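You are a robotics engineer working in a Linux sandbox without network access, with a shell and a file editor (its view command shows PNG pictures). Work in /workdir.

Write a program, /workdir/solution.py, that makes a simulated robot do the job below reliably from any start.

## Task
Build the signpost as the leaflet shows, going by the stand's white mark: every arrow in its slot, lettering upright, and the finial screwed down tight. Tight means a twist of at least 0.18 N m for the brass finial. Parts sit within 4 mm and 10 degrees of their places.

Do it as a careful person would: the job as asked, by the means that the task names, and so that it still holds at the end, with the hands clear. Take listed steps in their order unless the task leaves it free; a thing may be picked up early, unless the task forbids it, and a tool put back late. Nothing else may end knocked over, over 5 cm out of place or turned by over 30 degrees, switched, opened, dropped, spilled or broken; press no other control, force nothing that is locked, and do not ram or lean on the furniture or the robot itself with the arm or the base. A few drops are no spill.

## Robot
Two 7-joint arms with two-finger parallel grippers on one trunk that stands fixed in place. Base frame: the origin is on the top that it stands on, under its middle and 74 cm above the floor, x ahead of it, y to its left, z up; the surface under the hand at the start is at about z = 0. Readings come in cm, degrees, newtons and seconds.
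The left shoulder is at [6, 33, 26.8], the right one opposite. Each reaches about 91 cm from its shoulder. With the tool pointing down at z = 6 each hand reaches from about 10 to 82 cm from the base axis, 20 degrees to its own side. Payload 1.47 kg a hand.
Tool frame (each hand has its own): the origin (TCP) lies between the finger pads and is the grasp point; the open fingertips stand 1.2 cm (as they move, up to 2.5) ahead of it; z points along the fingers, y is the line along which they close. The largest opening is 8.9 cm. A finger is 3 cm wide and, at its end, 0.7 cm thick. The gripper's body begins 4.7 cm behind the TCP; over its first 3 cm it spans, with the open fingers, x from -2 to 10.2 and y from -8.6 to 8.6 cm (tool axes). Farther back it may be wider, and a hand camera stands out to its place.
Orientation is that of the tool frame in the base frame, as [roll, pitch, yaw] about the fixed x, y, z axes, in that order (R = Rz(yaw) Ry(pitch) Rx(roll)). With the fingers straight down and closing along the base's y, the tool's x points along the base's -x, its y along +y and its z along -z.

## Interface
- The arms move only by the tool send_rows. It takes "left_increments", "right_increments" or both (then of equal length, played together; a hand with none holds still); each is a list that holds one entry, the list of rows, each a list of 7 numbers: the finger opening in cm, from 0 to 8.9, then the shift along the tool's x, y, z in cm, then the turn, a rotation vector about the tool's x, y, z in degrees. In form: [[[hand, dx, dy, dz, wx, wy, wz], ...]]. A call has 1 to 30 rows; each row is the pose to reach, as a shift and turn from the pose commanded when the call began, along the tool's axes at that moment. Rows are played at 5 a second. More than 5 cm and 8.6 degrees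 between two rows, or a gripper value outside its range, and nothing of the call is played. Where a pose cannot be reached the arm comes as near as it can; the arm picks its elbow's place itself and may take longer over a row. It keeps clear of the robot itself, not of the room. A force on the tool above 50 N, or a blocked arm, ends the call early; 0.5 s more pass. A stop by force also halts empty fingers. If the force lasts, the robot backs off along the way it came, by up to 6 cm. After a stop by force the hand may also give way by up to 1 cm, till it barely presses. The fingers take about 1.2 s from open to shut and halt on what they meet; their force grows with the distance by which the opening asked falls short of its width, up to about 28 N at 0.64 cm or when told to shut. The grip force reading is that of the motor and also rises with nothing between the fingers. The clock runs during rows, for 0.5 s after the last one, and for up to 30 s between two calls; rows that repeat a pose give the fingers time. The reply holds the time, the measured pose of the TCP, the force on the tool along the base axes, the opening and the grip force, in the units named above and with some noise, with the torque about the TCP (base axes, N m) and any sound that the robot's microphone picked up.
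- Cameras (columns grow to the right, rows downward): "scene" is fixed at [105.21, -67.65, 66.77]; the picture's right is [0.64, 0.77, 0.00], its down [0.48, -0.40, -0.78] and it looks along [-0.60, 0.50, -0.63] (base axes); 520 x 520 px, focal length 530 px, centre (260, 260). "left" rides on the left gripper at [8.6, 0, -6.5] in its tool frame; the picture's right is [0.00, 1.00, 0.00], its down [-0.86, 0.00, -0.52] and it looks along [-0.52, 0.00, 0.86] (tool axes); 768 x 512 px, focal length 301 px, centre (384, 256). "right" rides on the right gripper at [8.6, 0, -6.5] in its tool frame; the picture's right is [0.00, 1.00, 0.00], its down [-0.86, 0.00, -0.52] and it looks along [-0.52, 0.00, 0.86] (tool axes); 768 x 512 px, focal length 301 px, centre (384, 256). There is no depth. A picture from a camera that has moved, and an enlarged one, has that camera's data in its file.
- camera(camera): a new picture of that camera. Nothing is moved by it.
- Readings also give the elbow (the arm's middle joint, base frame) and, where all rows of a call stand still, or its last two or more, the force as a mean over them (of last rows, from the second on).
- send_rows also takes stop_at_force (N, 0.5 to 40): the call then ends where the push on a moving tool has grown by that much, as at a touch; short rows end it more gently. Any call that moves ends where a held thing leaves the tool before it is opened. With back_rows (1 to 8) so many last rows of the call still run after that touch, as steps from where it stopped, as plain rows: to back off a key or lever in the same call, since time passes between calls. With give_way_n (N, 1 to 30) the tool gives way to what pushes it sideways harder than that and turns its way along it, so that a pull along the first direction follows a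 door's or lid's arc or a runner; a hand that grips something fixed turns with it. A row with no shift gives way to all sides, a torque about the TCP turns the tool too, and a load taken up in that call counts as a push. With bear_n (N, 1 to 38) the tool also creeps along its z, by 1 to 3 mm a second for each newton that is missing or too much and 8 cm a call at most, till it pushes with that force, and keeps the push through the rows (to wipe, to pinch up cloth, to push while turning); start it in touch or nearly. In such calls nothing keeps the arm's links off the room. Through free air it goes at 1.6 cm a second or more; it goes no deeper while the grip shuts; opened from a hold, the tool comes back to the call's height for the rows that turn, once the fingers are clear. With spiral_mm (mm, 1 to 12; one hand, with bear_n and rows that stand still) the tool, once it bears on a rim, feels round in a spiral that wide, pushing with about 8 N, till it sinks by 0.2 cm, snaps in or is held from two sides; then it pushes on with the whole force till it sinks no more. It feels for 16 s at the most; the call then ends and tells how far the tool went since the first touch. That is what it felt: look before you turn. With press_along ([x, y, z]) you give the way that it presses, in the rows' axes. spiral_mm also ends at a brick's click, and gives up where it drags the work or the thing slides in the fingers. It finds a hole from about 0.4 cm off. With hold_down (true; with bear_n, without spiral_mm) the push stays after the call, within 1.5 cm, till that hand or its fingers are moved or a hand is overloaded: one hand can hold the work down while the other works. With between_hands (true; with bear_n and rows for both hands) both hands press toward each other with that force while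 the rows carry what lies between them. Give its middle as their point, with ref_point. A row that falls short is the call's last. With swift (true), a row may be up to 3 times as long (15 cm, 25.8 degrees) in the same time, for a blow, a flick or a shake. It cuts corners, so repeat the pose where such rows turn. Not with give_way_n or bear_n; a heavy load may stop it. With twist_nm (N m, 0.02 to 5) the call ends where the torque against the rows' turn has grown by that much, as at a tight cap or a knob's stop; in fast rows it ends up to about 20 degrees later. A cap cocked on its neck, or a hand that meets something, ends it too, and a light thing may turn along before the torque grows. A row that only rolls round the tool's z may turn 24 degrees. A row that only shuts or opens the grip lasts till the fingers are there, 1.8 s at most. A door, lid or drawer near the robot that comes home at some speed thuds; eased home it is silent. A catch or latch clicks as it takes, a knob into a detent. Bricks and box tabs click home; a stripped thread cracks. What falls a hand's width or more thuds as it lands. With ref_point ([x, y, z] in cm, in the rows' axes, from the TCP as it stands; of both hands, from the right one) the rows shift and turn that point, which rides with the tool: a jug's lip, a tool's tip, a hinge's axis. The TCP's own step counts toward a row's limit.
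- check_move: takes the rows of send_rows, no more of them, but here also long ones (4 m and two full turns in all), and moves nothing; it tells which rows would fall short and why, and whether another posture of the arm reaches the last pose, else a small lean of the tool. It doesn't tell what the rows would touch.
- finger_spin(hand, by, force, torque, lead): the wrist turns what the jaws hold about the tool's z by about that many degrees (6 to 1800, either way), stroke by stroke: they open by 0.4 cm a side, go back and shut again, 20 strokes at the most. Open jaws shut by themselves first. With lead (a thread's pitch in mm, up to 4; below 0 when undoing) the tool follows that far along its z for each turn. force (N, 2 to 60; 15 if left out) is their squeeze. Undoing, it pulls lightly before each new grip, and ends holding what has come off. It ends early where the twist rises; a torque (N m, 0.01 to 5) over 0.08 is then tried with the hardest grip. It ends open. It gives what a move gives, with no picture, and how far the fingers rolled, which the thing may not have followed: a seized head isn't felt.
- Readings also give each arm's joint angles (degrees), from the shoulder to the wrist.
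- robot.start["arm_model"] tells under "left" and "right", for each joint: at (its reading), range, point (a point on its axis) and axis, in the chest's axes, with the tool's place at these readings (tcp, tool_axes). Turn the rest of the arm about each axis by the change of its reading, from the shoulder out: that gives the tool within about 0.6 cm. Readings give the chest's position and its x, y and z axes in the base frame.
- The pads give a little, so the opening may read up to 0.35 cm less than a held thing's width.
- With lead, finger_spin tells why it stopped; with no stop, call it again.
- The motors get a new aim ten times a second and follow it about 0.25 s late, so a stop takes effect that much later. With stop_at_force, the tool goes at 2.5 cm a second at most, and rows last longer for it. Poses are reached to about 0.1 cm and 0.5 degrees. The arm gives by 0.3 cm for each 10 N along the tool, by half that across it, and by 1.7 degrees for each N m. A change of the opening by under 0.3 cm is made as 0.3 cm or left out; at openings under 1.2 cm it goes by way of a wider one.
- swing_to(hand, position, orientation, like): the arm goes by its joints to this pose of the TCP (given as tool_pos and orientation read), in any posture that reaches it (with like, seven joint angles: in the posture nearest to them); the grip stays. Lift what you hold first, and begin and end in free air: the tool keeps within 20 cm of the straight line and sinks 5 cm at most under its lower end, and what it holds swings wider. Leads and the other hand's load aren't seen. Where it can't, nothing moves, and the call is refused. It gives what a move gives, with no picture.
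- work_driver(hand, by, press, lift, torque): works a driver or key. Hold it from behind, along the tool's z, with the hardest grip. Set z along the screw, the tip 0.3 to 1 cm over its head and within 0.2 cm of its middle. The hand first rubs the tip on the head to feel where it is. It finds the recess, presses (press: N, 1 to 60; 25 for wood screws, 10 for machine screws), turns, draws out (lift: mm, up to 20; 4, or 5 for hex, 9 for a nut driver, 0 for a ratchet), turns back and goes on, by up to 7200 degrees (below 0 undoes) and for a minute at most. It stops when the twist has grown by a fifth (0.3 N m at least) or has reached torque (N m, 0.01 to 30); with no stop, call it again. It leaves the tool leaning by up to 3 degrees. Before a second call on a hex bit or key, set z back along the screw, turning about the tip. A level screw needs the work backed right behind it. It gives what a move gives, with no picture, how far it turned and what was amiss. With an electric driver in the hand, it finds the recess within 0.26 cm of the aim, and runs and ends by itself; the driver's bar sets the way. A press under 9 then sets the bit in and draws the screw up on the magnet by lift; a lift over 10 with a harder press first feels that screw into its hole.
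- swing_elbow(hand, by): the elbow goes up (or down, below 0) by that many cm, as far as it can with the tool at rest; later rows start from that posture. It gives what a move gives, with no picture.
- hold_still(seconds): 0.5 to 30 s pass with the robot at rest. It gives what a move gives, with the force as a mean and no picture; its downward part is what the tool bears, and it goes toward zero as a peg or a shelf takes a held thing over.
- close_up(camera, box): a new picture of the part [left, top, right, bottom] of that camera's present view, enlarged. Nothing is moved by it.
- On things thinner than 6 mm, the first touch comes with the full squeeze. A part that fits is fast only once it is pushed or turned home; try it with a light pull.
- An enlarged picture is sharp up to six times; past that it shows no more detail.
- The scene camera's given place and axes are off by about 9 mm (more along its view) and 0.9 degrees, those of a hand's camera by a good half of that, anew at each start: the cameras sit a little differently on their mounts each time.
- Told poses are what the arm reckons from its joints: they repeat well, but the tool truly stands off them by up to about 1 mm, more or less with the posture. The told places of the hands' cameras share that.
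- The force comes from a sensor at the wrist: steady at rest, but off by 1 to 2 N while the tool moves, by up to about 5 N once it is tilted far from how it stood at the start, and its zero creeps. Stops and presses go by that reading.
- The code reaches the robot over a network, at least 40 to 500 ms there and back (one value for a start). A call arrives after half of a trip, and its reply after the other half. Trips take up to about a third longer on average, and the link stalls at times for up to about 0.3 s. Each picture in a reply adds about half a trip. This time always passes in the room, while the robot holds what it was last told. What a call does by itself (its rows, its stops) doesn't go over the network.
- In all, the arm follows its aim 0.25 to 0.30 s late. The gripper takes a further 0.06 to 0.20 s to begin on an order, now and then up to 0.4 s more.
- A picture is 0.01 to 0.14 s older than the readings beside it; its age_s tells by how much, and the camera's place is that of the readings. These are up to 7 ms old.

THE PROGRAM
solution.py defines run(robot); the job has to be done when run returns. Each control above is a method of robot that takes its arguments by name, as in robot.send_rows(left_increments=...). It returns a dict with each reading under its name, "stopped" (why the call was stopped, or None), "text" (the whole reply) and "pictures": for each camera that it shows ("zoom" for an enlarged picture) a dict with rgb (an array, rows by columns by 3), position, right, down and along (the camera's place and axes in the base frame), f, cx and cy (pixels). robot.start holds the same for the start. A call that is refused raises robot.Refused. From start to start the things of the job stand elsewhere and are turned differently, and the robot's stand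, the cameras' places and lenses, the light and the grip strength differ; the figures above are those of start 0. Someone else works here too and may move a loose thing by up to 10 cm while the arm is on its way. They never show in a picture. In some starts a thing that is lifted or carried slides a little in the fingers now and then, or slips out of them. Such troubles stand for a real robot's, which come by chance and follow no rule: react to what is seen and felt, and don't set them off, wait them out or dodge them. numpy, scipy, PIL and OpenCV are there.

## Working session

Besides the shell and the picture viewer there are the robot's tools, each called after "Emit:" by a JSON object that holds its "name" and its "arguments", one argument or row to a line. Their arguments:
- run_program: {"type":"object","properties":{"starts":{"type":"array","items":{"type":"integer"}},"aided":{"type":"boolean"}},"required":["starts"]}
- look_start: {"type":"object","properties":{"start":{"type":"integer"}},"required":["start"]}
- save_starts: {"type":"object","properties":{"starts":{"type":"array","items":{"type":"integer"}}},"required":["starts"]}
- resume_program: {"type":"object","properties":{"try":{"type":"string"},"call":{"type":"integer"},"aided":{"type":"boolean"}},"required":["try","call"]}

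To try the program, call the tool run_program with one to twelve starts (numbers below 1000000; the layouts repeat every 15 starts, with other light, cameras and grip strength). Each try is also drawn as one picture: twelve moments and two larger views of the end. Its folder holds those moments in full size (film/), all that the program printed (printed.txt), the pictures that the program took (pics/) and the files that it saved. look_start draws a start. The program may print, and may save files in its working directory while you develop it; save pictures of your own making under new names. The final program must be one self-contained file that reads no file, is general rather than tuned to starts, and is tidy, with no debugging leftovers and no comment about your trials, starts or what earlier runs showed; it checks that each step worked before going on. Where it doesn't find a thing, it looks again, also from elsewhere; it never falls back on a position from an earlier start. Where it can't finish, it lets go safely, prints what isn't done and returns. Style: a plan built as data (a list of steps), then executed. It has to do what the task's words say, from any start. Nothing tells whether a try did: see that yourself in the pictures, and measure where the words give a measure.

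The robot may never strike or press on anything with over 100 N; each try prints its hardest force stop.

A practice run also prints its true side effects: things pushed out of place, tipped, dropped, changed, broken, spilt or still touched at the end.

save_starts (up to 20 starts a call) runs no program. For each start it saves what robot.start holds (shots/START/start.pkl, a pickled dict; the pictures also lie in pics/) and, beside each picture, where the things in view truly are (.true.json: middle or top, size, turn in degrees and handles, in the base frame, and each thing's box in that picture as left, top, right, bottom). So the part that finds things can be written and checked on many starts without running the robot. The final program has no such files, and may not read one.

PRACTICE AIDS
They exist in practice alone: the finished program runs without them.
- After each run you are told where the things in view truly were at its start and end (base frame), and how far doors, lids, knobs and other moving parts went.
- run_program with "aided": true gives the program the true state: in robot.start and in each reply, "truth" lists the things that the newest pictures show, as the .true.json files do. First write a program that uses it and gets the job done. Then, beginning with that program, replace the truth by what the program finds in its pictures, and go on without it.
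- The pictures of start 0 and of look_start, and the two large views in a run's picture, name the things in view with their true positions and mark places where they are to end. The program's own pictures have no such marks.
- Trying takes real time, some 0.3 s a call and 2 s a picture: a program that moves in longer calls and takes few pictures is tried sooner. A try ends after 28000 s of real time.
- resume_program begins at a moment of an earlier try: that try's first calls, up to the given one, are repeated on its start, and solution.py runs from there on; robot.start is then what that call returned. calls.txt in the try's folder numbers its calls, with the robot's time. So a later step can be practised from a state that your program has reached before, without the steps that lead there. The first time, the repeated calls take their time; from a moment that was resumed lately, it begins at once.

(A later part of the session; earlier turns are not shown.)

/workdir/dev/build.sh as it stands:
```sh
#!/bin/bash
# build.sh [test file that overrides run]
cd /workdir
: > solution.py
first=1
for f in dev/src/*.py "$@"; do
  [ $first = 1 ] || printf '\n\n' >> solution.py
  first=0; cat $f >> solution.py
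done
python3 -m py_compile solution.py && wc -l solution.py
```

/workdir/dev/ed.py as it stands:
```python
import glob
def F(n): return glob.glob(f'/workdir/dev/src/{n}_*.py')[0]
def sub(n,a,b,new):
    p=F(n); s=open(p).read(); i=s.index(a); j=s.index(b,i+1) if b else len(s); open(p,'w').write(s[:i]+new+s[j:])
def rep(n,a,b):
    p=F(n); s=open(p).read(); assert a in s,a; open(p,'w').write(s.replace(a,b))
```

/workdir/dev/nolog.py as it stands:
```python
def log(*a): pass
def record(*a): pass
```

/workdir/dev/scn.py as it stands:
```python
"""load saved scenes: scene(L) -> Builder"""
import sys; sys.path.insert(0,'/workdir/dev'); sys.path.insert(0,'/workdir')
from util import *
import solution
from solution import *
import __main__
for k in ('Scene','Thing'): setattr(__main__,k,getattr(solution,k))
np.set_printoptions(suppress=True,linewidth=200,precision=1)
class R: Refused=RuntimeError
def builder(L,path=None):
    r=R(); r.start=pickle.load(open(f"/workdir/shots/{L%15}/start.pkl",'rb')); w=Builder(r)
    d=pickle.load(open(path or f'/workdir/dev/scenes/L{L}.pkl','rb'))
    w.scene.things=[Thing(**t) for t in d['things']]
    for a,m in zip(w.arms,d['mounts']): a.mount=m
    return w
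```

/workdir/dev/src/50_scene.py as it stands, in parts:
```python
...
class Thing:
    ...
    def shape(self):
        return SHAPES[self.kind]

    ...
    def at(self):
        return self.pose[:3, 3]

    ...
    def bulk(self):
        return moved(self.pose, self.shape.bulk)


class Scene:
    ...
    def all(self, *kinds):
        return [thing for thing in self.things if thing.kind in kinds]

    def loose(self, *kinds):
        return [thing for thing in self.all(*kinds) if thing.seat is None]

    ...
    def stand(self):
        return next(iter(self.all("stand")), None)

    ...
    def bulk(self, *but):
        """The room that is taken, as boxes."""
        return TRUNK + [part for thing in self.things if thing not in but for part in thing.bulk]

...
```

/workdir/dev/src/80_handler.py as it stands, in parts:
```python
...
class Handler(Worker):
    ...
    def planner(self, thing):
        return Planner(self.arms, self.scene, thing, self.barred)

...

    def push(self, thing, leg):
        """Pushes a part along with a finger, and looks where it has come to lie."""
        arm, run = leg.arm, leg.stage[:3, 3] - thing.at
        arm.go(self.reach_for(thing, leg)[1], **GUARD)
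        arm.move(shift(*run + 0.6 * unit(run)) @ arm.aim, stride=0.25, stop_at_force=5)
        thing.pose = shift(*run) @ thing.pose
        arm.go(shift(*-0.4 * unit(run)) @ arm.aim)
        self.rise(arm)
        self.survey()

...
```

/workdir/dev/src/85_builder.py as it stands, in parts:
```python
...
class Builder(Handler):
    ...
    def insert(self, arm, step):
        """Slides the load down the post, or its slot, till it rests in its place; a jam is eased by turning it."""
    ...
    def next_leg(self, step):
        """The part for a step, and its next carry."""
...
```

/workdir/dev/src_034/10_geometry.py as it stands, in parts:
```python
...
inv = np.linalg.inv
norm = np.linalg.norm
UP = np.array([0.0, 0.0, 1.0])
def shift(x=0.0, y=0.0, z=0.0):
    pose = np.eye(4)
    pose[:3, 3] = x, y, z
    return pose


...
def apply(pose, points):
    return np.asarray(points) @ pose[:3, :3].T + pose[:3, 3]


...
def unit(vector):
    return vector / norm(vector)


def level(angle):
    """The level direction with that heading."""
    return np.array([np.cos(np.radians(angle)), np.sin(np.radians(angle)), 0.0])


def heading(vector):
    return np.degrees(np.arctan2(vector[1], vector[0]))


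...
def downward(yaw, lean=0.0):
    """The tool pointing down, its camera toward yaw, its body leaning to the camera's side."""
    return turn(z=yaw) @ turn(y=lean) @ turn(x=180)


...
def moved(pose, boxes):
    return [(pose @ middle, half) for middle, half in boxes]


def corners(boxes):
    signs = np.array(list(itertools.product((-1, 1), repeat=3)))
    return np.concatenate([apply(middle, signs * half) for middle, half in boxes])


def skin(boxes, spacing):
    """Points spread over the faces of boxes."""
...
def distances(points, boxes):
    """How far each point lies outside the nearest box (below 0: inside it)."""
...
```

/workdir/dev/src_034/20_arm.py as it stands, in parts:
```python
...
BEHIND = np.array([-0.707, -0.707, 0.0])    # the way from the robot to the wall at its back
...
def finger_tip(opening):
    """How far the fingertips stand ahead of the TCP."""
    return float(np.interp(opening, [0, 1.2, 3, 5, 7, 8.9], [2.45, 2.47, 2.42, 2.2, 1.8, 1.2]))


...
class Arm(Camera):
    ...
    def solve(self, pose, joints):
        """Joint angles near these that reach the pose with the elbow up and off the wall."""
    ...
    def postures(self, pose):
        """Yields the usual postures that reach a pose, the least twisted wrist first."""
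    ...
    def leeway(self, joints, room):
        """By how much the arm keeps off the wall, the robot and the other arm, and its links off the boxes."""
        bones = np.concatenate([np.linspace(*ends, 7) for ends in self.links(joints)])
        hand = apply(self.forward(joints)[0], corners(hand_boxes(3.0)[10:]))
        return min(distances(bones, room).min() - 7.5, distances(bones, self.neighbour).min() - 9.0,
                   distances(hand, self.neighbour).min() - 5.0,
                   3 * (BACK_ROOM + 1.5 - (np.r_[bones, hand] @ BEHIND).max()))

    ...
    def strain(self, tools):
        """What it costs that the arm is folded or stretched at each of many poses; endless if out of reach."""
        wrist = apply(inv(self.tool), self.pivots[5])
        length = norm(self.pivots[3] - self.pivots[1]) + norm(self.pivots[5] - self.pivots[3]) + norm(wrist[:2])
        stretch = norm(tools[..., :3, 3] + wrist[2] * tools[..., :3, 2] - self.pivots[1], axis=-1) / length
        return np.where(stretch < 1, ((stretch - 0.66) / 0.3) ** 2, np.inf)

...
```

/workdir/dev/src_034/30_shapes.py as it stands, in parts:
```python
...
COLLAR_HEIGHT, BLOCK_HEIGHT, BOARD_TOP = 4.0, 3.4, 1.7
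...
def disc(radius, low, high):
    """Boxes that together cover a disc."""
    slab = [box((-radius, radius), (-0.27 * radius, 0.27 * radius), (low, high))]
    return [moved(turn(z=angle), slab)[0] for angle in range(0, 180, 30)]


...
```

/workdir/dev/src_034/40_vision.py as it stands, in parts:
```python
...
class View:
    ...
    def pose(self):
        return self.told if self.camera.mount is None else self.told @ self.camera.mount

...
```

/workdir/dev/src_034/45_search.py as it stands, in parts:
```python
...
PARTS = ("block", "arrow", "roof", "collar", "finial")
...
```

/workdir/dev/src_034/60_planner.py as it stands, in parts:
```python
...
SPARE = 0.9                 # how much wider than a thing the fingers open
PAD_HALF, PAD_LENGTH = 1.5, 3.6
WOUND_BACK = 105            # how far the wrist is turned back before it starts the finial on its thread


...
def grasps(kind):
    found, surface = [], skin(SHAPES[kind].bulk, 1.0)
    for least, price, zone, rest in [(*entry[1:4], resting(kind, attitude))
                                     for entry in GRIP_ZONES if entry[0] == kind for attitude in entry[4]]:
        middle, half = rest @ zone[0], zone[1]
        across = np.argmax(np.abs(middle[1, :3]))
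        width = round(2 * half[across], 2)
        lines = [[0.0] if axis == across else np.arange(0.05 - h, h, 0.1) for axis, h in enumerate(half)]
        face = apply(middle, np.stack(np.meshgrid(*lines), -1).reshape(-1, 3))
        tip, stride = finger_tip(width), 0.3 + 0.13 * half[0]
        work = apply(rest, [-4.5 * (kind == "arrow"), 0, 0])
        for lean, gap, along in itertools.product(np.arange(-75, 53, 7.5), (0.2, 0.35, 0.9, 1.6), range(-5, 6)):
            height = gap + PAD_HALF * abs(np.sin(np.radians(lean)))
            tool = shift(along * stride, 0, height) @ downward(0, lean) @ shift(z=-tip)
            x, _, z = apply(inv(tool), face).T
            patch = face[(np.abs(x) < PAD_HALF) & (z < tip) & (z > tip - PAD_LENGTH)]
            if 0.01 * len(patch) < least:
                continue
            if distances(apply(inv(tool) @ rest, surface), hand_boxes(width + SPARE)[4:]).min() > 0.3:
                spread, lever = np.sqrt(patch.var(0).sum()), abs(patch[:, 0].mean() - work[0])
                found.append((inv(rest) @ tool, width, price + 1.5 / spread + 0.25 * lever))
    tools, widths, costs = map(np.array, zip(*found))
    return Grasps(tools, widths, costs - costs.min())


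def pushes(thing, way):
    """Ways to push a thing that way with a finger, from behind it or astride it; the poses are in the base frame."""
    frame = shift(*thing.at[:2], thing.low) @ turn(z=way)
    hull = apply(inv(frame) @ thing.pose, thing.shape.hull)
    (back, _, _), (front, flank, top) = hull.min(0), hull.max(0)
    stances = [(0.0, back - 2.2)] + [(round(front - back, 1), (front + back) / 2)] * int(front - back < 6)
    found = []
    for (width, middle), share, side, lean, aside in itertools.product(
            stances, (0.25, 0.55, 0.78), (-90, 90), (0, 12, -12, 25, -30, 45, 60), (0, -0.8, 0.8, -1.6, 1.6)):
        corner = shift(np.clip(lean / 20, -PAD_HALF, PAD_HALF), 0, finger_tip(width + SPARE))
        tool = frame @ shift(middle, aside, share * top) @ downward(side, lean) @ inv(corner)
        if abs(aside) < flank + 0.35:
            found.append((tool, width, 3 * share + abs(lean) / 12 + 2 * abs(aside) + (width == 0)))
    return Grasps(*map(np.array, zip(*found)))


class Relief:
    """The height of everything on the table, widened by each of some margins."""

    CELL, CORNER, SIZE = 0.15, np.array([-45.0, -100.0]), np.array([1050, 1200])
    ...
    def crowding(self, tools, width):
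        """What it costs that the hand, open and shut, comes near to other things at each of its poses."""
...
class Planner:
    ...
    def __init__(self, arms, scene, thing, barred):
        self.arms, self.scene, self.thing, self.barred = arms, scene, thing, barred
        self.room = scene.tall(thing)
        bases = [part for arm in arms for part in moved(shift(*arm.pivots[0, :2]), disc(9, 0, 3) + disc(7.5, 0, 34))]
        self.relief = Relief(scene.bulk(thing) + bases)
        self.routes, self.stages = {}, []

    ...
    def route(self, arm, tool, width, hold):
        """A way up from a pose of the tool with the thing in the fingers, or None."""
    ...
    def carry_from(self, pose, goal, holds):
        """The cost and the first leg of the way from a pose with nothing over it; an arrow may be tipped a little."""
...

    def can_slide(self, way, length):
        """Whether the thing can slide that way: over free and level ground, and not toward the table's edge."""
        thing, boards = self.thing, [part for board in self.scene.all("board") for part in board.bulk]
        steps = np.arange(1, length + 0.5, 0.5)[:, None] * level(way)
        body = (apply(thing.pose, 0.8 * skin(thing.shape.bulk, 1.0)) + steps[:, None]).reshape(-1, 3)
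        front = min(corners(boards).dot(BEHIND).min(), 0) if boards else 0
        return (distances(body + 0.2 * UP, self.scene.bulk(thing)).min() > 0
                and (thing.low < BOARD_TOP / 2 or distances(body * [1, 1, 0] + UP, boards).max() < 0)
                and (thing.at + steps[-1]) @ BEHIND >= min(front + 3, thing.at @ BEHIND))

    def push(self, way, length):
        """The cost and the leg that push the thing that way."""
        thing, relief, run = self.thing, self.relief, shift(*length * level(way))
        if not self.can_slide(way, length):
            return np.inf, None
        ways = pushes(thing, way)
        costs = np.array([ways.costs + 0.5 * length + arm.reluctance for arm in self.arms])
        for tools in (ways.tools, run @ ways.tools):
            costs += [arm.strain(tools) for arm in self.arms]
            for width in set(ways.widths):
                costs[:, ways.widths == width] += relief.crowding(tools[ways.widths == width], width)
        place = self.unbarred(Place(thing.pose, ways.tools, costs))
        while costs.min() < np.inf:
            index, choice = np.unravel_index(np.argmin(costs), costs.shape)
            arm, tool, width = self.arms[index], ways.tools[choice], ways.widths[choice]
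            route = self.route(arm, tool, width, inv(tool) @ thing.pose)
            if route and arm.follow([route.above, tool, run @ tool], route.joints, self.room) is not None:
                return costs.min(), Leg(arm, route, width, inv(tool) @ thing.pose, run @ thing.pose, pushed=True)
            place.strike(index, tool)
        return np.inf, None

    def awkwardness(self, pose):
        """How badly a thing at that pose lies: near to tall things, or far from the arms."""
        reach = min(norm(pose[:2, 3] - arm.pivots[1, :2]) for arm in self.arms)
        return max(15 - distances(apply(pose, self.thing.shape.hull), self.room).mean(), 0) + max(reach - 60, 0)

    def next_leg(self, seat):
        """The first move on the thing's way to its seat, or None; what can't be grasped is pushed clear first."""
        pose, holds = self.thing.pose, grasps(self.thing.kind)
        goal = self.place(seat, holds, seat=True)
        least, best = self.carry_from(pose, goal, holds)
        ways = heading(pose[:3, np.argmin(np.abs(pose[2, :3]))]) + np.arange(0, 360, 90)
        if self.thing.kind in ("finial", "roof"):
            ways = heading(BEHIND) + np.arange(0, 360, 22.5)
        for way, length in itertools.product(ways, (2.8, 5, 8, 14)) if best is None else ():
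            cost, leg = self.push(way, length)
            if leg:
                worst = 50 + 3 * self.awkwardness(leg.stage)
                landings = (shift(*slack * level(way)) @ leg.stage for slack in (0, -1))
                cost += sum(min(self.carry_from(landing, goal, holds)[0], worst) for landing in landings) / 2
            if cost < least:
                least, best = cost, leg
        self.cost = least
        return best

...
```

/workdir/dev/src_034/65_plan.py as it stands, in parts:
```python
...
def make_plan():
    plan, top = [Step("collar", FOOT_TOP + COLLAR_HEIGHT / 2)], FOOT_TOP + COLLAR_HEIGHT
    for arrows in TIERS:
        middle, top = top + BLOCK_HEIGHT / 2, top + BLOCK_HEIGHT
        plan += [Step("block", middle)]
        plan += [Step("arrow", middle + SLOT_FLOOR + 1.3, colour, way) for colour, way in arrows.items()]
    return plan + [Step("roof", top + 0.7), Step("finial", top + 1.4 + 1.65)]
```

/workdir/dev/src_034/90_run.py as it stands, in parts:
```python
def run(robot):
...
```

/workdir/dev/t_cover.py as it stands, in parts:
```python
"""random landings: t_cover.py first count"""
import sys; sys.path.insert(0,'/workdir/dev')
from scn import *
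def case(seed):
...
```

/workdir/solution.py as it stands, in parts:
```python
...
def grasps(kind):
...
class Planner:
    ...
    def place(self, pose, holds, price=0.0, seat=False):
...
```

```bash
cd /workdir && cp -r dev/src dev/src_035 && cat > /tmp/p.py <<'E'
import sys; sys.path.insert(0,'/workdir/dev')
from ed import *
rep('60','''            if 0.01 * len(patch) < least:
''','''            if 0.01 * len(patch) < least or np.ptp(patch[:, 2]) < LEAST_BITE:
''')
rep('60','''PAD_HALF, PAD_LENGTH = 1.5, 3.6
''','''PAD_HALF, PAD_LENGTH = 1.5, 3.6
LEAST_BITE = 0.35           # how much of a thing's height the pads must cover
''')
rep('60','''    """Ways to push a thing that way with a finger, from behind it or astride it; the poses are in the base frame."""''',
'''    """Ways to push a thing that way: from behind it, astride it, or reaching over it; poses in the base frame."""''')
rep('60','''            found.append((tool, width, 3 * share + abs(lean) / 12 + 2 * abs(aside) + (width == 0)))
''','''            found.append((tool, width, 3 * share + abs(lean) / 12 + 2 * abs(aside) + (width == 0)))
    for share, lean in itertools.product((0.3, 0.55), (20, 32, 45)):
        width, overhang = 2.0 * (flank > 4), (1 - share) * top * np.tan(np.radians(lean))
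        corner = shift(-PAD_HALF, 0, finger_tip(width + SPARE))
        tool = frame @ shift(back - 0.65 - overhang, 0, share * top) @ downward(180, -lean) @ inv(corner)
        found.append((tool, width, 6 + 3 * share + lean / 12))
''')
sub('60','    def can_slide(self','    def push(self','''    def can_slide(self, way, length):
        """Whether the thing can slide that way: over free and level ground, and not toward an edge of the table."""
        thing, boards = self.thing, [part for board in self.scene.all("board") for part in board.bulk]
        steps = np.arange(1, length + 0.5, 0.5)[:, None] * level(way)
        body = (apply(thing.pose, 0.8 * skin(thing.shape.bulk, 1.0)) + steps[:, None]).reshape(-1, 3)
        ground, aside = corners(boards + self.bases), np.cross(UP, BEHIND)
        return (distances(body + 0.2 * UP, self.scene.bulk(thing)).min() > 0
                and (thing.low < BOARD_TOP / 2 or distances(body * [1, 1, 0] + UP, boards).max() < 0)
                and all((thing.at + steps[-1]) @ outward <= max((ground @ outward).max() + beyond, thing.at @ outward)
                        for outward, beyond in ((-BEHIND, -3), (aside, 4), (-aside, 4))))

''')
rep('60','''        bases = [part for arm in arms for part in moved(shift(*arm.pivots[0, :2]), disc(9, 0, 3) + disc(7.5, 0, 34))]
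        self.relief = Relief(scene.bulk(thing) + bases)
''','''        base = disc(9, 0, 3) + disc(7.5, 0, 34)
        self.bases = [part for arm in arms for part in moved(shift(*arm.pivots[0, :2]), base)]
        self.relief = Relief(scene.bulk(thing) + self.bases)
''')
rep('60','''                worst = 50 + 3 * self.awkwardness(leg.stage)
                landings = (shift(*slack * level(way)) @ leg.stage for slack in (0, -1))
                cost += sum(min(self.carry_from(landing, goal, holds)[0], worst) for landing in landings) / 2
''','''                awkward = self.awkwardness(leg.stage)
                onward = [self.carry_from(shift(*slack * level(way)) @ leg.stage, goal, holds)[0] for slack in (0, -1)]
                helps = min(onward) < np.inf or awkward < self.awkwardness(pose) - 1
                cost += np.minimum(onward, 50 + 3 * awkward).mean() if helps else np.inf
''')
E
python3 /tmp/p.py; dev/build.sh dev/nolog.py; cat > dev/e160.py <<'E'
from t_cover import *
np.set_printoptions(precision=2)
for k in ('s10','v559','v592','v691','v823'):
    w=builder(160,f'/workdir/runs/035_start160/{k}.pkl'); step=make_plan()[10]
    th=[t for t in w.scene.loose('arrow') if t.colour=='purple'][0]; seat=w.scene.stand.pose@step.seat
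    print(k,th.at,[b.at for b in w.scene.all('board')][0], end=' ')
    for n in range(5):
        p=w.planner(th); leg=p.next_leg(seat)
        if leg is None: print('NO WAY'); break
        T=leg.route.tool; print('\n    ',leg.arm.name,leg.pushed,round(p.cost,1),T[:3,3],T[:3,2],leg.width,None if leg.stage is None else leg.stage[:3,3],end='')
        if leg.stage is None: break
        th.pose=leg.stage
    print()
E
cd dev; time python3 e160.py
```

```text
2440 solution.py
s10 [ 80.59 -28.93   0.59] [ 60.85 -32.55  -0.01] 
     right False 20.7 [ 80.   -26.71   2.9 ] [ 0.12  0.02 -0.99] 2.6 [32.02  7.92  2.25]
     right False 12.3 [29.87  7.92  4.73] [ 0.26 -0.   -0.97] 2.6 [ 63.22 -23.73   6.43]
     right False 2.8 [ 61.98 -23.01   6.29] [ 0.43 -0.25 -0.87] 1.2 None
v559 [ 81.33 -28.84   0.59] [ 60.86 -32.54  -0.02] 
     right False 20.8 [ 80.86 -26.58   2.9 ] [ 0.12  0.01 -0.99] 2.6 [32.02  7.92  2.26]
     right False 12.3 [29.87  7.92  4.75] [ 0.26 -0.   -0.97] 2.6 [ 63.52 -23.58   6.43]
     right False 2.8 [ 62.28 -22.86   6.28] [ 0.43 -0.25 -0.87] 1.2 None
v592 [ 82.28 -28.77   0.59] [ 60.84 -32.56  -0.03] 
     right True 30.8 [ 85.11 -28.61   3.14] [ 0.34  0.02 -0.94] 2.0 [ 79.48 -28.92   0.59]
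     right False 18.8 [ 79.09 -27.59   3.3 ] [ 0.09  0.39 -0.92] 2.6 [ 63.22 -23.73   6.42]
     right False 2.8 [ 61.98 -23.01   6.27] [ 0.43 -0.25 -0.87] 1.2 None
v691 [ 82.69 -36.02   0.6 ] [ 60.84 -32.54  -0.04] 
     right True 33.0 [ 85.15 -35.86   3.21] [ 0.53  0.03 -0.85] 2.0 [ 77.7  -36.34   0.6 ]
     right False 18.6 [ 77.68 -36.02   2.95] [ 0.01 -0.13 -0.99] 2.6 [32.02  7.92  2.26]
     right False 12.3 [29.87  7.92  4.75] [ 0.26 -0.   -0.97] 2.6 [ 63.22 -23.73   6.41]
     right False 2.8 [ 61.98 -23.01   6.26] [ 0.43 -0.25 -0.87] 1.2 None
v823 [ 83.08 -40.95   0.6 ] [ 60.85 -32.56  -0.04] 
     right True 32.7 [ 85.54 -40.81   3.21] [ 0.53  0.03 -0.85] 2.0 [ 75.09 -41.43   0.6 ]
     right False 17.9 [ 74.95 -39.15   2.78] [ 0. -0. -1.] 2.6 [32.02  7.92  2.26]
     right False 12.3 [29.87  7.92  4.75] [ 0.26 -0.   -0.97] 2.6 [ 63.22 -23.73   6.4 ]
     right False 2.8 [ 61.98 -23.01   6.25] [ 0.43 -0.25 -0.87] 1.2 None
real	1m56.857s
user	1m55.145s
sys	0m0.931s
```

```bash
cd /workdir/dev; ls -t *.txt *.log /tmp/*.txt /tmp/*.log 2>/dev/null | head -20; grep -l "PUSH" *.txt *.log /tmp/*.txt /tmp/*.log 2>/dev/null
```

```text
/tmp/d1.txt
/tmp/d0.txt
/tmp/c2.txt
/tmp/c3.txt
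/tmp/c0.txt
/tmp/c1.txt
log.txt
/tmp/p1.txt
/tmp/p2.txt
resume.txt
/tmp/log.txt
/tmp/a.txt
/tmp/b.txt
/tmp/c0.txt
/tmp/c1.txt
/tmp/c2.txt
/tmp/c3.txt
```

```bash
cd /workdir/dev; grep -hE "PUSH|NO WAY|ENDLESS" /tmp/c[0-3].txt /tmp/d[01].txt | awk '{print $1}' | sort -nu | tr '\n' ' ' > /tmp/seeds.txt; cat /tmp/seeds.txt; echo; wc -l /tmp/c[0-3].txt /tmp/d[01].txt | tail -1
mkdir -p /workdir/cov && cp /workdir/solution.py /workdir/cov/solution.py && sed "s#sys.path.insert(0,'/workdir')#sys.path.insert(0,'/workdir/cov'); import solution#" scn.py > /workdir/cov/scn.py && sed "s#sys.path.insert(0,'/workdir/dev')#sys.path.insert(0,'/workdir/cov')#" t_cover.py > /workdir/cov/t_cover.py && cd /workdir/cov && (nohup nice -n 10 python3 t_cover.py - $(cat /tmp/seeds.txt) > /tmp/e0.txt 2>&1 &) ; sleep 60; cat /tmp/e0.txt
cd /workdir; mkdir -p runs/x_start160 && cp runs/035_start160/v592.pkl runs/x_start160/s10.pkl && echo "x_start160 10" > dev/resume.txt && dev/build.sh dev/spy.py dev/t_build.py; grep -n -E "^(592|593) " runs/035_start160/log.txt | cut -c1-100; grep -n "swing_to\|close_up" runs/035_start160/calls.txt | sed -n '1,3p'; sed -n '590,596p' runs/035_start160/calls.txt | cut -c1-120
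```

```text
18 50 75 90 104 131 1018 1035 2001 2008 2013 2014 2020 2026 2031 2038 2042 2047 2048 2054 2056 2057 2058 2065 2066 2068 2077 3013 3015 3018 3020 3028 3048 3049 3084 3085 3090 3091 3092 3093 
  486 total
18 L3 roof at 21.7 cm [ 38.3 -19.4   0.7] slant 0 stand 12  | r PUSH c13 9s | r c1 0s
50 L5 pink arrow at 19.5 cm [27.2 -8.7  0.6] slant 90 stand 18  | r PUSH c24 14s | r c14 11s | r c4 0s
75 L0 purple arrow at 16.1 cm [ 81.1 -30.    0.6] slant 90 stand 36  NO WAY 9s
90 L0 purple arrow at 16.1 cm [ 82.2 -30.    0.6] slant 90 stand 37  NO WAY 10s
104 L14 block at 19.3 cm [ 43.4 -21.5   2.5] slant 90 stand 11  | r PUSH c10 3s | r c4 1s
2490 solution.py
780:592 pic right None None
784:593 send_rows right {'rows': 3, 'last': [8.9, -0.0, 0.0, 0.0, -0.0, 0.0, -0.0]} -> [72.82, -24.7
3:3 16.2 s swing_to
5:5 21.1 s swing_to
6:6 21.5 s close_up
590 1280.7 s close_up
591 1285.3 s swing_to
592 1285.7 s close_up
593 1288.4 s send_rows
594 1291.6 s swing_to
595 1292.0 s close_up
596 1294.7 s send_rows
```

```bash
cd /workdir/cov; cat > e75.py <<'E'
from t_cover import *
np.set_printoptions(precision=2)
for seed in map(int,sys.argv[1:]):
    w,th,step,seat,L=case(seed); p=w.planner(th)
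    print(seed,th.at,th.pose[:3,0],th.pose[:3,2],[apply(b.pose,b.shape.hull)[::2,:2].round(1).tolist() for b in w.scene.all('board') if b.at[0]>40],[(str(t),t.at) for t in w.scene.loose(*PARTS) if norm(t.at-th.at)<14])
    pose=th.pose; ways = heading(pose[:3, np.argmin(np.abs(pose[2, :3]))]) + np.arange(0, 360, 90)
    for way in ways: print(round(way),[(l,bool(p.can_slide(way,l)),round(p.push(way,l)[0],1), round(p.awkwardness(shift(*l*level(way))@pose)-p.awkwardness(pose),1)) for l in (1.5,2.8,5,8,14)])
E
python3 e75.py 75 90 131 1018 1035; cat /tmp/e0.txt | tail -n +6
```

```text
75 [ 81.15 -29.99   0.6 ] [ 0.17 -0.99  0.  ] [0.99 0.17 0.  ] [[[59.0, -49.8], [43.4, -34.3], [78.0, -30.7], [62.5, -15.2]]] [('purple arrow', array([ 81.15, -29.99,   0.6 ]))]
-80 [(1.5, True, np.float64(6.6), np.float64(0.2)), (2.8, False, inf, np.float64(0.4)), (5, False, inf, np.float64(0.8)), (8, False, inf, np.float64(1.4)), (14, False, inf, np.float64(3.0))]
10 [(1.5, False, inf, np.float64(1.5)), (2.8, False, inf, np.float64(2.8)), (5, False, inf, np.float64(5.0)), (8, False, inf, np.float64(7.9)), (14, False, inf, np.float64(13.9))]
100 [(1.5, False, inf, np.float64(-0.2)), (2.8, False, inf, np.float64(-0.3)), (5, False, inf, np.float64(-0.5)), (8, False, inf, np.float64(-0.6)), (14, False, inf, np.float64(-0.5))]
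190 [(1.5, True, np.float64(12.2), np.float64(-1.5)), (2.8, False, inf, np.float64(-2.8)), (5, False, inf, np.float64(-5.0)), (8, False, inf, np.float64(-7.9)), (14, False, inf, np.float64(-13.9))]
90 [ 82.17 -30.03   0.6 ] [-0.39  0.92  0.  ] [-0.92 -0.39  0.  ] [[[59.0, -49.8], [43.4, -34.3], [78.0, -30.7], [62.5, -15.2]]] [('purple arrow', array([ 82.17, -30.03,   0.6 ]))]
113 [(1.5, False, inf, np.float64(-0.5)), (2.8, False, inf, np.float64(-1.0)), (5, False, inf, np.float64(-1.6)), (8, False, inf, np.float64(-2.5)), (14, False, inf, np.float64(-3.8))]
203 [(1.5, True, inf, np.float64(-1.4)), (2.8, True, inf, np.float64(-2.6)), (5, False, inf, np.float64(-4.7)), (8, False, inf, np.float64(-7.4)), (14, False, inf, np.float64(-12.9))]
293 [(1.5, True, np.float64(6.8), np.float64(0.5)), (2.8, False, inf, np.float64(1.0)), (5, False, inf, np.float64(1.9)), (8, False, inf, np.float64(3.2)), (14, False, inf, np.float64(6.0))]
383 [(1.5, False, inf, np.float64(1.4)), (2.8, False, inf, np.float64(2.6)), (5, False, inf, np.float64(4.7)), (8, False, inf, np.float64(7.5)), (14, False, inf, np.float64(13.2))]
131 [ 52.76 -21.86   0.6 ] [0.69 0.73 0.  ] [ 0.73 -0.69  0.  ] [[[58.2, -49.7], [42.7, -34.1], [77.3, -30.7], [61.8, -15.1]]] [('block', array([ 48.68, -33.79,   3.42])), ('green arrow', array([ 52.76, -21.86,   0.6 ]))]
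47 [(1.5, True, np.float64(6.0), np.float64(0.3)), (2.8, True, np.float64(9.1), np.float64(0.3)), (5, True, np.float64(10.5), np.float64(-0.0)), (8, True, inf, np.float64(-0.9)), (14, False, inf, np.float64(-3.4))]
137 [(1.5, True, inf, np.float64(0.5)), (2.8, True, inf, np.float64(0.7)), (5, False, inf, np.float64(1.4)), (8, False, inf, np.float64(3.1)), (14, False, inf, np.float64(4.6))]
227 [(1.5, True, np.float64(6.2), np.float64(-0.5)), (2.8, True, np.float64(7.5), np.float64(-1.0)), (5, True, inf, np.float64(-2.1)), (8, True, np.float64(10.0), np.float64(-2.4)), (14, True, np.float64(14.5), np.float64(-0.0))]
317 [(1.5, False, inf, np.float64(-0.7)), (2.8, False, inf, np.float64(-1.4)), (5, False, inf, np.float64(-2.9)), (8, False, inf, np.float64(-5.0)), (14, False, inf, np.float64(-5.8))]
1018 [39.63 -3.74  0.7 ] [-0.45 -0.9   0.  ] [-0.  0. -1.] [[[59.1, -49.8], [43.5, -34.3], [78.1, -30.7], [62.6, -15.2]]] [('roof', array([39.63, -3.74,  0.7 ]))]
-116 [(1.5, True, np.float64(7.5), np.float64(0.1)), (2.8, True, np.float64(12.5), np.float64(0.0)), (5, True, inf, np.float64(-0.2)), (8, True, np.float64(12.9), np.float64(-1.0)), (14, True, np.float64(14.2), np.float64(-1.6))]
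-26 [(1.5, True, np.float64(10.1), np.float64(0.4)), (2.8, False, inf, np.float64(0.9)), (5, False, inf, np.float64(1.7)), (8, False, inf, np.float64(2.9)), (14, False, inf, np.float64(2.2))]
64 [(1.5, True, np.float64(9.9), np.float64(-0.2)), (2.8, True, inf, np.float64(-0.6)), (5, True, inf, np.float64(-1.5)), (8, True, np.float64(12.9), np.float64(-3.4)), (14, False, inf, np.float64(-7.3))]
154 [(1.5, True, inf, np.float64(-0.4)), (2.8, True, inf, np.float64(-0.9)), (5, False, inf, np.float64(-2.2)), (8, False, inf, np.float64(-4.2)), (14, False, inf, np.float64(-7.3))]
1035 [ 66.36 -17.59   1.3 ] [ 0.7  -0.72  0.  ] [-0. -0. -1.] [[[59.0, -49.8], [43.4, -34.3], [78.0, -30.7], [62.5, -15.2]]] [('blue arrow', array([ 66.36, -17.59,   1.3 ]))]
-46 [(1.5, True, np.float64(6.3), np.float64(0.8)), (2.8, True, np.float64(7.0), np.float64(1.4)), (5, True, np.float64(8.2), np.float64(2.6)), (8, False, inf, np.float64(4.4)), (14, False, inf, np.float64(8.0))]
44 [(1.5, False, inf, np.float64(1.3)), (2.8, False, inf, np.float64(2.4)), (5, False, inf, np.float64(4.4)), (8, False, inf, np.float64(7.0)), (14, False, inf, np.float64(12.5))]
134 [(1.5, False, inf, np.float64(0.3)), (2.8, False, inf, np.float64(0.7)), (5, False, inf, np.float64(1.2)), (8, False, inf, np.float64(2.9)), (14, False, inf, np.float64(3.9))]
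224 [(1.5, False, inf, np.float64(-0.8)), (2.8, False, inf, np.float64(-1.3)), (5, False, inf, np.float64(-0.6)), (8, False, inf, np.float64(0.2)), (14, False, inf, np.float64(0.1))]
```

```bash
cd /workdir/cov; cat > e90.py <<'E'
from t_cover import *
np.set_printoptions(precision=2)
w,th,step,seat,L=case(90); p=w.planner(th); arm=w.right
ways=pushes(th,203); run=shift(*2.8*level(203))
for T,wd in zip(ways.tools[-6:],ways.widths[-6:]):
    r=p.route(arm,T,wd,inv(T)@th.pose)
    print(T[:3,3],T[:3,2],arm.strain(T),p.relief.crowding(np.array([T,run@T]),wd),[j for j in arm.postures(T)],r is not None)
E
python3 e90.py; cat /tmp/e0.txt | tail -n +6
```

```text
[ 84.78 -28.92   3.15] [ 0.31  0.13 -0.94] 1.133848703548768 [0.1 0.1] [array([  0.34,  71.22,   2.34,  43.47,   7.15,  46.97, -26.28])] False
[ 84.44 -29.06   3.21] [ 0.49  0.21 -0.85] 0.7318354003055496 [0.1 0.1] [array([ -1.44,  61.55,   4.81,  66.85,  20.2 ,  23.28, -39.82])] False
[ 84.14 -29.19   3.13] [ 0.65  0.28 -0.71] 0.4507301816635414 [0.1 0.1] [array([  3.49,  59.77,   0.15,  71.98,  70.2 ,  14.37, -83.69])] False
[ 84.68 -28.96   3.45] [ 0.31  0.13 -0.94] 1.1238562559386576 [0. 0.] [array([  0.29,  70.36,   2.33,  44.57,   7.21,  46.74, -26.35])] False
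[ 84.27 -29.14   3.51] [ 0.49  0.21 -0.85] 0.7175557316808336 [0. 0.] [array([ -1.52,  60.77,   4.81,  67.77,  20.39,  23.16, -40.02])] False
[ 83.86 -29.31   3.43] [ 0.65  0.28 -0.71] 0.4325259774733839 [0. 0.] [array([  3.42,  58.82,   0.16,  73.1 ,  70.84,  14.35, -84.41])] False
131 L11 green arrow at 12.7 cm [ 52.8 -21.9   0.6] slant 90 stand 14  | r PUSH c58 9s | r c20 8s | r c13 8s | r c3 0s
```

```bash
cd /workdir/cov; cat >> e90.py <<'E'
T=ways.tools[-6]; j=next(arm.postures(T)); inward = unit((arm.pivots[1] - T[:3, 3]) * [1, 1, 0])
print(arm.limits.T, arm.pivots[1])
for T in ways.tools[-6:-4]:
  j=next(arm.postures(T))
  for z,pull in ((0,0),(3.5,0),(8.5,0),(15,2),(22,5),(28,8),(28,16),(28,26)):
    k=arm.solve(shift(*(pull*inward+z*UP))@T,j); print(z,pull,k,None if k is None else arm.leeway(k,p.room)); j=j if k is None else k
E
python3 e90.py | tail -n +7
```

```text
[[-175. -116. -175.   -3. -175.  -95. -175.]
 [ 175.  118.  175.  181.  175.  178.  175.]] [  6.01 -32.98  26.8 ]
0 0 [  0.36  71.22   2.28  43.47   7.21  46.97 -26.3 ] -2.9775094006765235
3.5 0 [  0.41  67.76   1.99  44.06   7.27  49.82 -25.9 ] -2.4337644121412083
8.5 0 [  0.5   64.66   1.6   41.54   7.19  55.41 -25.15] -1.866806107990345
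15 2 [  0.4   53.52   1.33  50.9    7.47  57.18 -24.99] 0.46377007585868224
22 5 [  0.28  42.56   1.08  58.33   7.61  60.71 -24.66] 2.70364270369957
28 8 [  0.16  34.42   0.89  61.86   7.61  65.31 -24.22] 4.00656331601248
28 16 [ -0.14  15.15   0.86  90.4    8.72  56.17 -26.01] 6.3287443061891295
28 26 [ -0.48  -4.41   0.7  114.35   9.74  51.92 -27.54] 6.720032401073485
0 0 [ -1.4   61.55   4.75  66.84  20.29  23.29 -39.87] -1.4357320563570788
3.5 0 [ -0.97  57.55   3.71  68.07  20.2   26.02 -38.75] -0.5385712849937203
8.5 0 [ -0.4   52.73   2.3   68.23  19.62  30.63 -36.87] 0.5793888664253988
15 2 [ -0.12  43.02   1.31  74.22  19.3   34.33 -35.62] 2.6131406609181003
22 5 [  0.17  32.53   0.29  79.86  18.56  39.13 -34.08] 4.308515249768975
28 8 [  0.36  24.13  -0.49  82.97  17.52  44.36 -32.47] 5.596579176659494
28 16 [  0.05   8.01  -0.15 104.98  19.4   38.74 -35.21] 6.720032401073485
28 26 [ -0.45 -10.89  -0.11 126.22  20.7   36.69 -37.13] 6.720032401073485
```

```bash
cd /workdir && cat > /tmp/p.py <<'E'
import sys; sys.path.insert(0,'/workdir/dev')
from ed import *
rep('60','ways.costs + 0.5 * length + arm.reluctance','ways.costs + 0.5 * abs(length - PUSHES[0]) + arm.reluctance')
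rep('60','itertools.product(ways, (2.8, 5, 8, 14))','itertools.product(ways, PUSHES)')
rep('60','''WOUND_BACK =''','''PUSHES = (2.8, 1.6, 5, 8, 14)   # how far a thing may be pushed, the best first
WOUND_BACK =''')
E
python3 /tmp/p.py; sed -i 's/^PUSHES = (2.8, 1.6, 5, 8, 14)   # how far a thing may be pushed, the best first/PUSHES = 2.8, 1.6, 5, 8, 14 # how far a thing may be pushed, the best first/' dev/src/60_planner.py; sed -n 3,9p dev/src/60_planner.py; dev/build.sh dev/spy.py dev/t_build.py; cat /tmp/e0.txt | tail -n +7
```

```text
SAFE = 28.5                 # above this height the hand is clear of everything on the table
SPARE = 0.9                 # how much wider than a thing the fingers open
PAD_HALF, PAD_LENGTH = 1.5, 3.6
LEAST_BITE = 0.35           # how much of a thing's height the pads must cover
PUSHES = 2.8, 1.6, 5, 8, 14 # how far a thing may be pushed, the best first
WOUND_BACK = 105            # how far the wrist is turned back before it starts the finial on its thread

2491 solution.py
1018 L13 roof at 21.7 cm [39.6 -3.7  0.7] slant 180 stand 11  | r PUSH c27 6s | r c14 2s | r c5 0s
1035 L0 blue arrow at 9.3 cm [ 66.4 -17.6   1.3] slant 180 stand 18  | r c21 8s | r c12 8s | r c4 0s
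```

Emit:
{"name": "resume_program", "arguments": {
  "try": "035_start160",
  "call": 592
}}

```text
start 160: the program ran to its end; ended at 2117 s after 323 calls; force stops 0; side effects: none; picture: runs/036_start160/film.png
truly, at the start (base frame, cm): signpost stand middle [43.2, -11.4, 11.6], turned 91.0 degrees; post collar middle [62.2, -21.2, 3.7], turned 135.0 degrees; slotted block middle [55.9, -27.6, 3.4], turned 139.0 degrees; slotted block middle [38.6, 7.1, 3.4], turned 126.0 degrees; slotted block middle [49.5, -33.9, 3.4], turned 132.0 degrees; slotted block middle [30.3, -0.1, 3.4], turned 135.0 degrees; arrow sign middle [24.3, 11.4, 3.0], turned 135.0 degrees; arrow sign middle [68.1, -32.3, 3.0], turned 135.0 degrees; arrow sign middle [13.5, 8.4, 3.0], turned -38.0 degrees; arrow sign middle [60.7, -39.6, 3.0], turned 135.0 degrees; arrow sign middle [78.2, -28.8, 2.6], turned -89.0 degrees; arrow sign middle [57.0, -43.3, 3.0], turned 135.0 degrees; arrow sign middle [20.1, 8.1, 3.0], turned -31.0 degrees; arrow sign middle [64.4, -36.0, 3.0], turned 135.0 degrees; post roof middle [18.0, -11.9, 1.6], turned -79.0 degrees; brass finial middle [13.3, 0.0, 3.4], turned 135.0 degrees
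truly, at the end (base frame, cm): signpost stand middle [43.2, -11.4, 11.6], turned 91.0 degrees; post collar middle [43.2, -11.3, 5.4], turned 91.0 degrees; slotted block middle [43.2, -11.4, 15.9], turned 91.0 degrees; slotted block middle [43.2, -11.3, 12.5], turned 91.0 degrees; slotted block middle [43.2, -11.4, 19.3], turned 91.0 degrees; slotted block middle [43.2, -11.3, 9.1], turned 91.0 degrees; arrow sign middle [43.1, -5.0, 9.2], turned 91.0 degrees; arrow sign middle [43.2, -17.7, 9.2], turned -89.0 degrees; arrow sign middle [49.5, -11.2, 9.2], turned 1.0 degrees; arrow sign middle [36.9, -11.5, 12.6], turned -179.0 degrees; arrow sign middle [43.3, -17.7, 12.6], turned -89.0 degrees; arrow sign middle [43.1, -5.1, 16.0], turned 91.0 degrees; arrow sign middle [49.5, -11.3, 16.0], turned 1.0 degrees; arrow sign middle [43.3, -17.7, 19.4], turned -89.0 degrees; arrow sign middle [43.1, -5.0, 19.4], turned 91.0 degrees; post roof middle [43.1, -11.4, 21.7], turned -34.0 degrees
block at 19.3 cm: the fingers missed the block
the finial bears a twist of 0.28 N m
```

```bash
cd /workdir; grep -v '^[0-9 ]' runs/036_start160/log.txt | grep -E "====|TROUBLE|SURVEY|grip|sight|WIDER" | cut -c1-150 | head -30; grep -B8 "missed the block" runs/036_start160/log.txt | cut -c1-230; tail -n +9 /tmp/e0.txt | cut -c1-150
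```

```text
==== purple arrow at 16.1 cm [ 82.28 -28.77   0.59] 29.435952782243646 ('right', True, True)
sight purple arrow 0.79 183 [-0.02  0.02 -0.04  0.04  0.1   0.02]
SURVEY lacks {} mirages []
==== purple arrow at 16.1 cm [ 79.5  -28.9    0.59] 16.499102205725972 ('right', False, True)
sight purple arrow 0.84 228 [ 0.   -0.    0.   -0.02 -0.24  0.06]
grip 2.64 2.6 28.3
==== purple arrow at 16.1 cm [ 63.39 -23.71   6.43] 3.3060069831689325 ('right', False, False)
sight purple arrow 0.89 214 [ 0.02 -0.05 -0.02 -0.05  0.   -0.07]
grip 1.19 1.2 28.1
==== block at 19.3 cm [ 49.53 -33.98   3.4 ] 0.18596790408517114 ('right', False, False)
sight block 0.87 398 [-0.03  0.01 -0.    0.01  0.    0.11]
grip 0.0 5.0 21.7
TROUBLE block at 19.3 cm the fingers missed the block
SURVEY lacks {} mirages []
==== block at 19.3 cm [ 54.71 -28.95   3.4 ] 0.1510522956994516 ('right', False, False)
sight block 0.88 398 [-0.03  0.01  0.02  0.01  0.    0.08]
grip 4.99 5.0 27.6
==== pink arrow at 19.5 cm [20.03  8.1   2.98] 1.185382591314674 ('right', False, False)
sight pink arrow 0.9 248 [-0.01  0.04  0.01 -0.01 -0.02  0.05]
grip 1.19 1.2 27.6
==== black arrow at 19.5 cm [ 64.45 -36.     2.99] 1.2009926964662316 ('right', False, False)
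sight black arrow 0.9 248 [ 0.03  0.01  0.   -0.19  0.02  0.1 ]
grip 1.19 1.2 28.5
==== roof at 21.7 cm [ 17.98 -11.98   1.61] 4.237359535969994 ('left', False, False)
sight roof 0.88 216 [-0.03  0.   -0.1  -0.32  0.04  0.  ]
grip 5.77 5.8 27.4
==== finial at 24.0 cm [13.28 -0.02  3.33] 0.42029160932177106 ('right', False, False)
sight finial 0.74 128 [-0.01  0.03  0.    0.01  0.01  0.05]
grip 2.64 2.64 27.5
691 send_rows right {'stop_at_force': 7, 'rows': 6, 'last': [5.9, 0.0, 0.0, 18.31, -0.0, 0.0, -0.0]} -> [49.54, -33.99, 13.33] [-179.8, -0.1, 132.1] F [-0.1, -0.8, -0.2] T [0.13, -0.04, -0.01] o 5.89 0.2 
692 pic right None None
sight block 0.87 398 [-0.03  0.01 -0.    0.01  0.    0.11]
693 send_rows right {'stop_at_force': 7, 'rows': 2, 'last': [5.9, 0.03, 0.01, 5.0, -0.01, 0.0, -0.11]} -> [49.52, -33.94, 8.3] [-179.8, -0.1, 132.1] F [0.1, -0.8, 0.1] T [0.14, -0.01, 0.0] o 5.89 0.0 
694 send_rows right {'stop_at_force': 7, 'rows': 1, 'last': [5.9, 0.0, -0.0, 3.5, -0.0, -0.0, -0.0]} -> [49.46, -33.92, 4.76] [-179.8, -0.1, 132.1] F [0.0, -0.8, 0.0] T [0.13, -0.04, 0.0] o 5.89 0.1 
695 send_rows right {'rows': 3, 'last': [0.0, 0.0, -0.0, 0.0, -0.0, -0.0, -0.0]} -> [49.49, -33.93, 4.78] [-179.9, 0.0, 132.1] F [-0.2, -0.8, 0.0] T [0.13, -0.07, 0.0] o 0.0 21.7 
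grip 0.0 5.0 21.7
696 send_rows right {'rows': 3, 'last': [5.9, 0.0, -0.0, 0.0, -0.0, -0.0, -0.0]} -> [49.49, -33.93, 4.77] [-179.9, 0.0, 132.1] F [0.1, -0.6, 0.2] T [0.1, -0.02, -0.01] o 5.92 0.0 
TROUBLE block at 19.3 cm the fingers missed the block
2001 L6 collar at 5.4 cm [45.8 -4.9  1.5] slant 90 stand 9  | r PUSH c7 4s | r c3 0s
2008 L13 purple arrow at 16.1 cm [ 78.9 -33.9   0.6] slant 90 stand 39  NO WAY 10s
2013 L3 green arrow at 12.7 cm [ 53.6 -21.3   0.6] slant 90 stand 16  | r PUSH c25 10s | r c16 8s | r c3 0s
2014 L4 orange arrow at 12.7 cm [37.5 -8.6  1.3] slant 0 stand 9  NO WAY 1s
2020 L10 collar at 5.4 cm [ 59.3 -16.3   1.5] slant 90 stand 17  | r PUSH c7 2s | r c3 0s
2026 L1 black arrow at 19.5 cm [ 53.4 -17.5   0.6] slant 90 stand 9  NO WAY 10s
2031 L6 white arrow at 16.1 cm [19.2 -1.8  0.6] slant 90 stand 18  | l PUSH c74 1s NO WAY 1s
2038 L13 finial at 24.0 cm [ 55.7 -11.4   1.3] slant 84 stand 9  | r PUSH c79 3s NO WAY 2s
2042 L2 block at 19.3 cm [ 44.7 -23.9   2.5] slant 90 stand 10  | r PUSH c16 5s | r c2 0s
2047 L7 block at 12.5 cm [36.7 -5.2  2.5] slant 90 stand 11  | r PUSH c12 4s | r c7 4s | r c2 0s
2048 L8 roof at 21.7 cm [ 40.  -22.8   0.7] slant 180 stand 11  NO WAY 3s
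2054 L14 purple arrow at 16.1 cm [ 74.2 -37.    0.6] slant 90 stand 37  | r PUSH c30 11s | r c16 10s | r c3 0s
2056 L1 block at 15.9 cm [ 36.3 -12.3   2.5] slant 90 stand 10  | r PUSH c18 5s | r c7 4s | r c1 0s
2057 L2 purple arrow at 16.1 cm [ 51.  -22.6   0.6] slant 90 stand 12  NO WAY 0s
2058 L3 white arrow at 16.1 cm [ 43.4 -16.9   1.3] slant 180 stand 8  NO WAY 1s
2065 L10 yellow arrow at 9.3 cm [35.3 -2.9  0.6] slant 90 stand 12  | r c22 7s | r c12 8s | r c3 0s
2066 L11 roof at 21.7 cm [ 7.8 -5.7  0.7] slant 0 stand 37  | r PUSH c17 9s | l c5 0s
2068 L13 purple arrow at 16.1 cm [ 53.3 -18.6   0.6] slant 90 stand 9  NO WAY 1s
2077 L7 roof at 21.7 cm [ 9.  -4.8  0.7] slant 180 stand 35  NO WAY 4s
3013 L13 black arrow at 19.5 cm [ 72.4 -38.4   0.6] slant 90 stand 36  | r PUSH c63 10s | r c21 9s | r c12 9s | r c2 0s
3015 L0 block at 15.9 cm [40.1 -7.7  2.5] slant 90 stand 10  | r PUSH c15 2s | r c4 0s
3018 L3 white arrow at 16.1 cm [ 42.2 -46.6   0.6] slant 90 stand 38  NO WAY 0s
3020 L5 white arrow at 16.1 cm [ 54.2 -14.4   0.6] slant 90 stand 9  | r PUSH c78 1s NO WAY 0s
3028 L13 yellow arrow at 9.3 cm [13.  -6.2  0.6] slant 90 stand 34  NO WAY 1s
3048 L3 roof at 21.7 cm [33.7 -9.1  0.7] slant 0 stand 11  NO WAY 3s
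3049 L4 finial at 24.0 cm [-0.3  7.   1.3] slant 84 stand 49  NO WAY 9s
3084 L9 white arrow at 16.1 cm [ 42.2 -18.2   1.3] slant 0 stand 8  NO WAY 1s
3085 L10 block at 19.3 cm [ 34.5 -36.    1.7] slant 180 stand 26  NO WAY 1s
3090 L0 blue arrow at 9.3 cm [ 71.5 -39.9   0.6] slant 90 stand 35  | r PUSH c33 9s | r c21 8s | r c15 8s | r c5 1s
3091 L1 yellow arrow at 9.3 cm [34.1 -2.4  0.6] slant 90 stand 15  | r PUSH c31 9s | r c16 8s | r c2 0s
3092 L2 black arrow at 19.5 cm [ 36.7 -20.4   0.6] slant 90 stand 9  NO WAY 1s
3093 L3 orange arrow at 12.7 cm [34.9 -1.9  0.6] slant 90 stand 12  | r PUSH c30 9s | l c15 8s | r c2 0s
327 MB
```

```bash
cd /tmp; for s in $(grep "NO WAY" e0.txt | awk '{print $1}'); do echo "$s: $(cat d0.txt d1.txt c2.txt c3.txt c0.txt c1.txt | grep "^$s L" | head -1 | sed 's/.*stand//' | cut -c1-110)"; done; ls -la --time-style=full-iso c[0-3].txt d[01].txt | awk '{print $7,$9}'
```

```text
75:  36  | r PUSH c57 9s | r PUSH c58 9s | r PUSH c58 8s NO WAY 7s
90:  37  | r PUSH c58 8s NO WAY 7s
2008:  39  | r PUSH c60 13s | r c17 7s | r c3 0s
2014:  9  | r PUSH c19 1s | r c4 0s
2026:  9  NO WAY 8s
2031:  18  | r PUSH c75 0s NO WAY 0s
2038:  9  NO WAY 1s
2048:  11  NO WAY 0s
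2057:  12  NO WAY 0s
2058:  8  NO WAY 0s
2068:  9  NO WAY 0s
2077:  35  NO WAY 1s
3018:  38  NO WAY 0s
3020:  9  | r PUSH c78 0s NO WAY 0s
3028:  34  | l PUSH c88 0s NO WAY 0s
3048:  11  NO WAY 0s
3049:  49  NO WAY 6s
3084:  8  NO WAY 0s
3085:  26  NO WAY 0s
3092:  9  NO WAY 0s
23:48:12.532607594 c0.txt
23:48:12.500607593 c1.txt
00:12:55.372653442 c2.txt
00:12:44.944653119 c3.txt
00:20:59.048668396 d0.txt
00:21:03.704668540 d1.txt
```

```bash
cd /workdir; dev/build.sh dev/nolog.py; cp solution.py cov/solution.py; cd cov; python3 t_cover.py - 75 2008 2014; cat > e75.py <<'E'
from t_cover import *
np.set_printoptions(precision=2)
for seed in map(int,sys.argv[1:]):
    w,th,step,seat,L=case(seed); p=w.planner(th); holds=grasps(th.kind); goal=p.place(seat,holds,seat=True)
    print(seed,th.at,th.pose[:3,0],th.pose[:3,2],w.scene.stand.at)
    pose=th.pose; ways = heading(pose[:3, np.argmin(np.abs(pose[2, :3]))]) + np.arange(0, 360, 90)
    for way in ways: print(round(way),[(l,bool(p.can_slide(way,l)),float(round(p.push(way,l)[0],1)), float(round(p.carry_from(shift(*l*level(way))@pose,goal,holds)[0],1)) if p.can_slide(way,l) else '') for l in PUSHES])
E
python3 e75.py 2008 2014
```

```text
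2441 solution.py
75 L0 purple arrow at 16.1 cm [ 81.1 -30.    0.6] slant 90 stand 36  | r PUSH c103 13s NO WAY 11s
2008 L13 purple arrow at 16.1 cm [ 78.9 -33.9   0.6] slant 90 stand 39  | r PUSH c61 11s | r c21 9s | r c12 9s | r c2 0s
2014 L4 orange arrow at 12.7 cm [37.5 -8.6  1.3] slant 0 stand 9  NO WAY 1s
290 MB
2008 [ 78.95 -33.94   0.6 ] [0.13 0.99 0.  ] [ 0.99 -0.13  0.  ] [ 46.58 -12.64   0.02]
83 [(2.8, False, inf, ''), (1.6, True, 6.1, 21.3), (5, False, inf, ''), (8, False, inf, ''), (14, False, inf, '')]
173 [(2.8, False, inf, ''), (1.6, False, inf, ''), (5, False, inf, ''), (8, False, inf, ''), (14, False, inf, '')]
263 [(2.8, False, inf, ''), (1.6, False, inf, ''), (5, False, inf, ''), (8, False, inf, ''), (14, False, inf, '')]
353 [(2.8, False, inf, ''), (1.6, False, inf, ''), (5, False, inf, ''), (8, False, inf, ''), (14, False, inf, '')]
2014 [37.46 -8.6   1.3 ] [-0.52 -0.86  0.  ] [0. 0. 1.] [ 43.15 -15.44   0.03]
-121 [(2.8, True, inf, 10.1), (1.6, True, inf, 15.0), (5, True, inf, 17.9), (8, True, inf, inf), (14, True, inf, inf)]
-31 [(2.8, False, inf, ''), (1.6, False, inf, ''), (5, False, inf, ''), (8, False, inf, ''), (14, False, inf, '')]
59 [(2.8, True, inf, inf), (1.6, True, inf, inf), (5, True, inf, inf), (8, True, inf, inf), (14, False, inf, '')]
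149 [(2.8, True, inf, 3.9), (1.6, True, inf, 7.0), (5, True, inf, 3.2), (8, False, inf, ''), (14, False, inf, '')]
```

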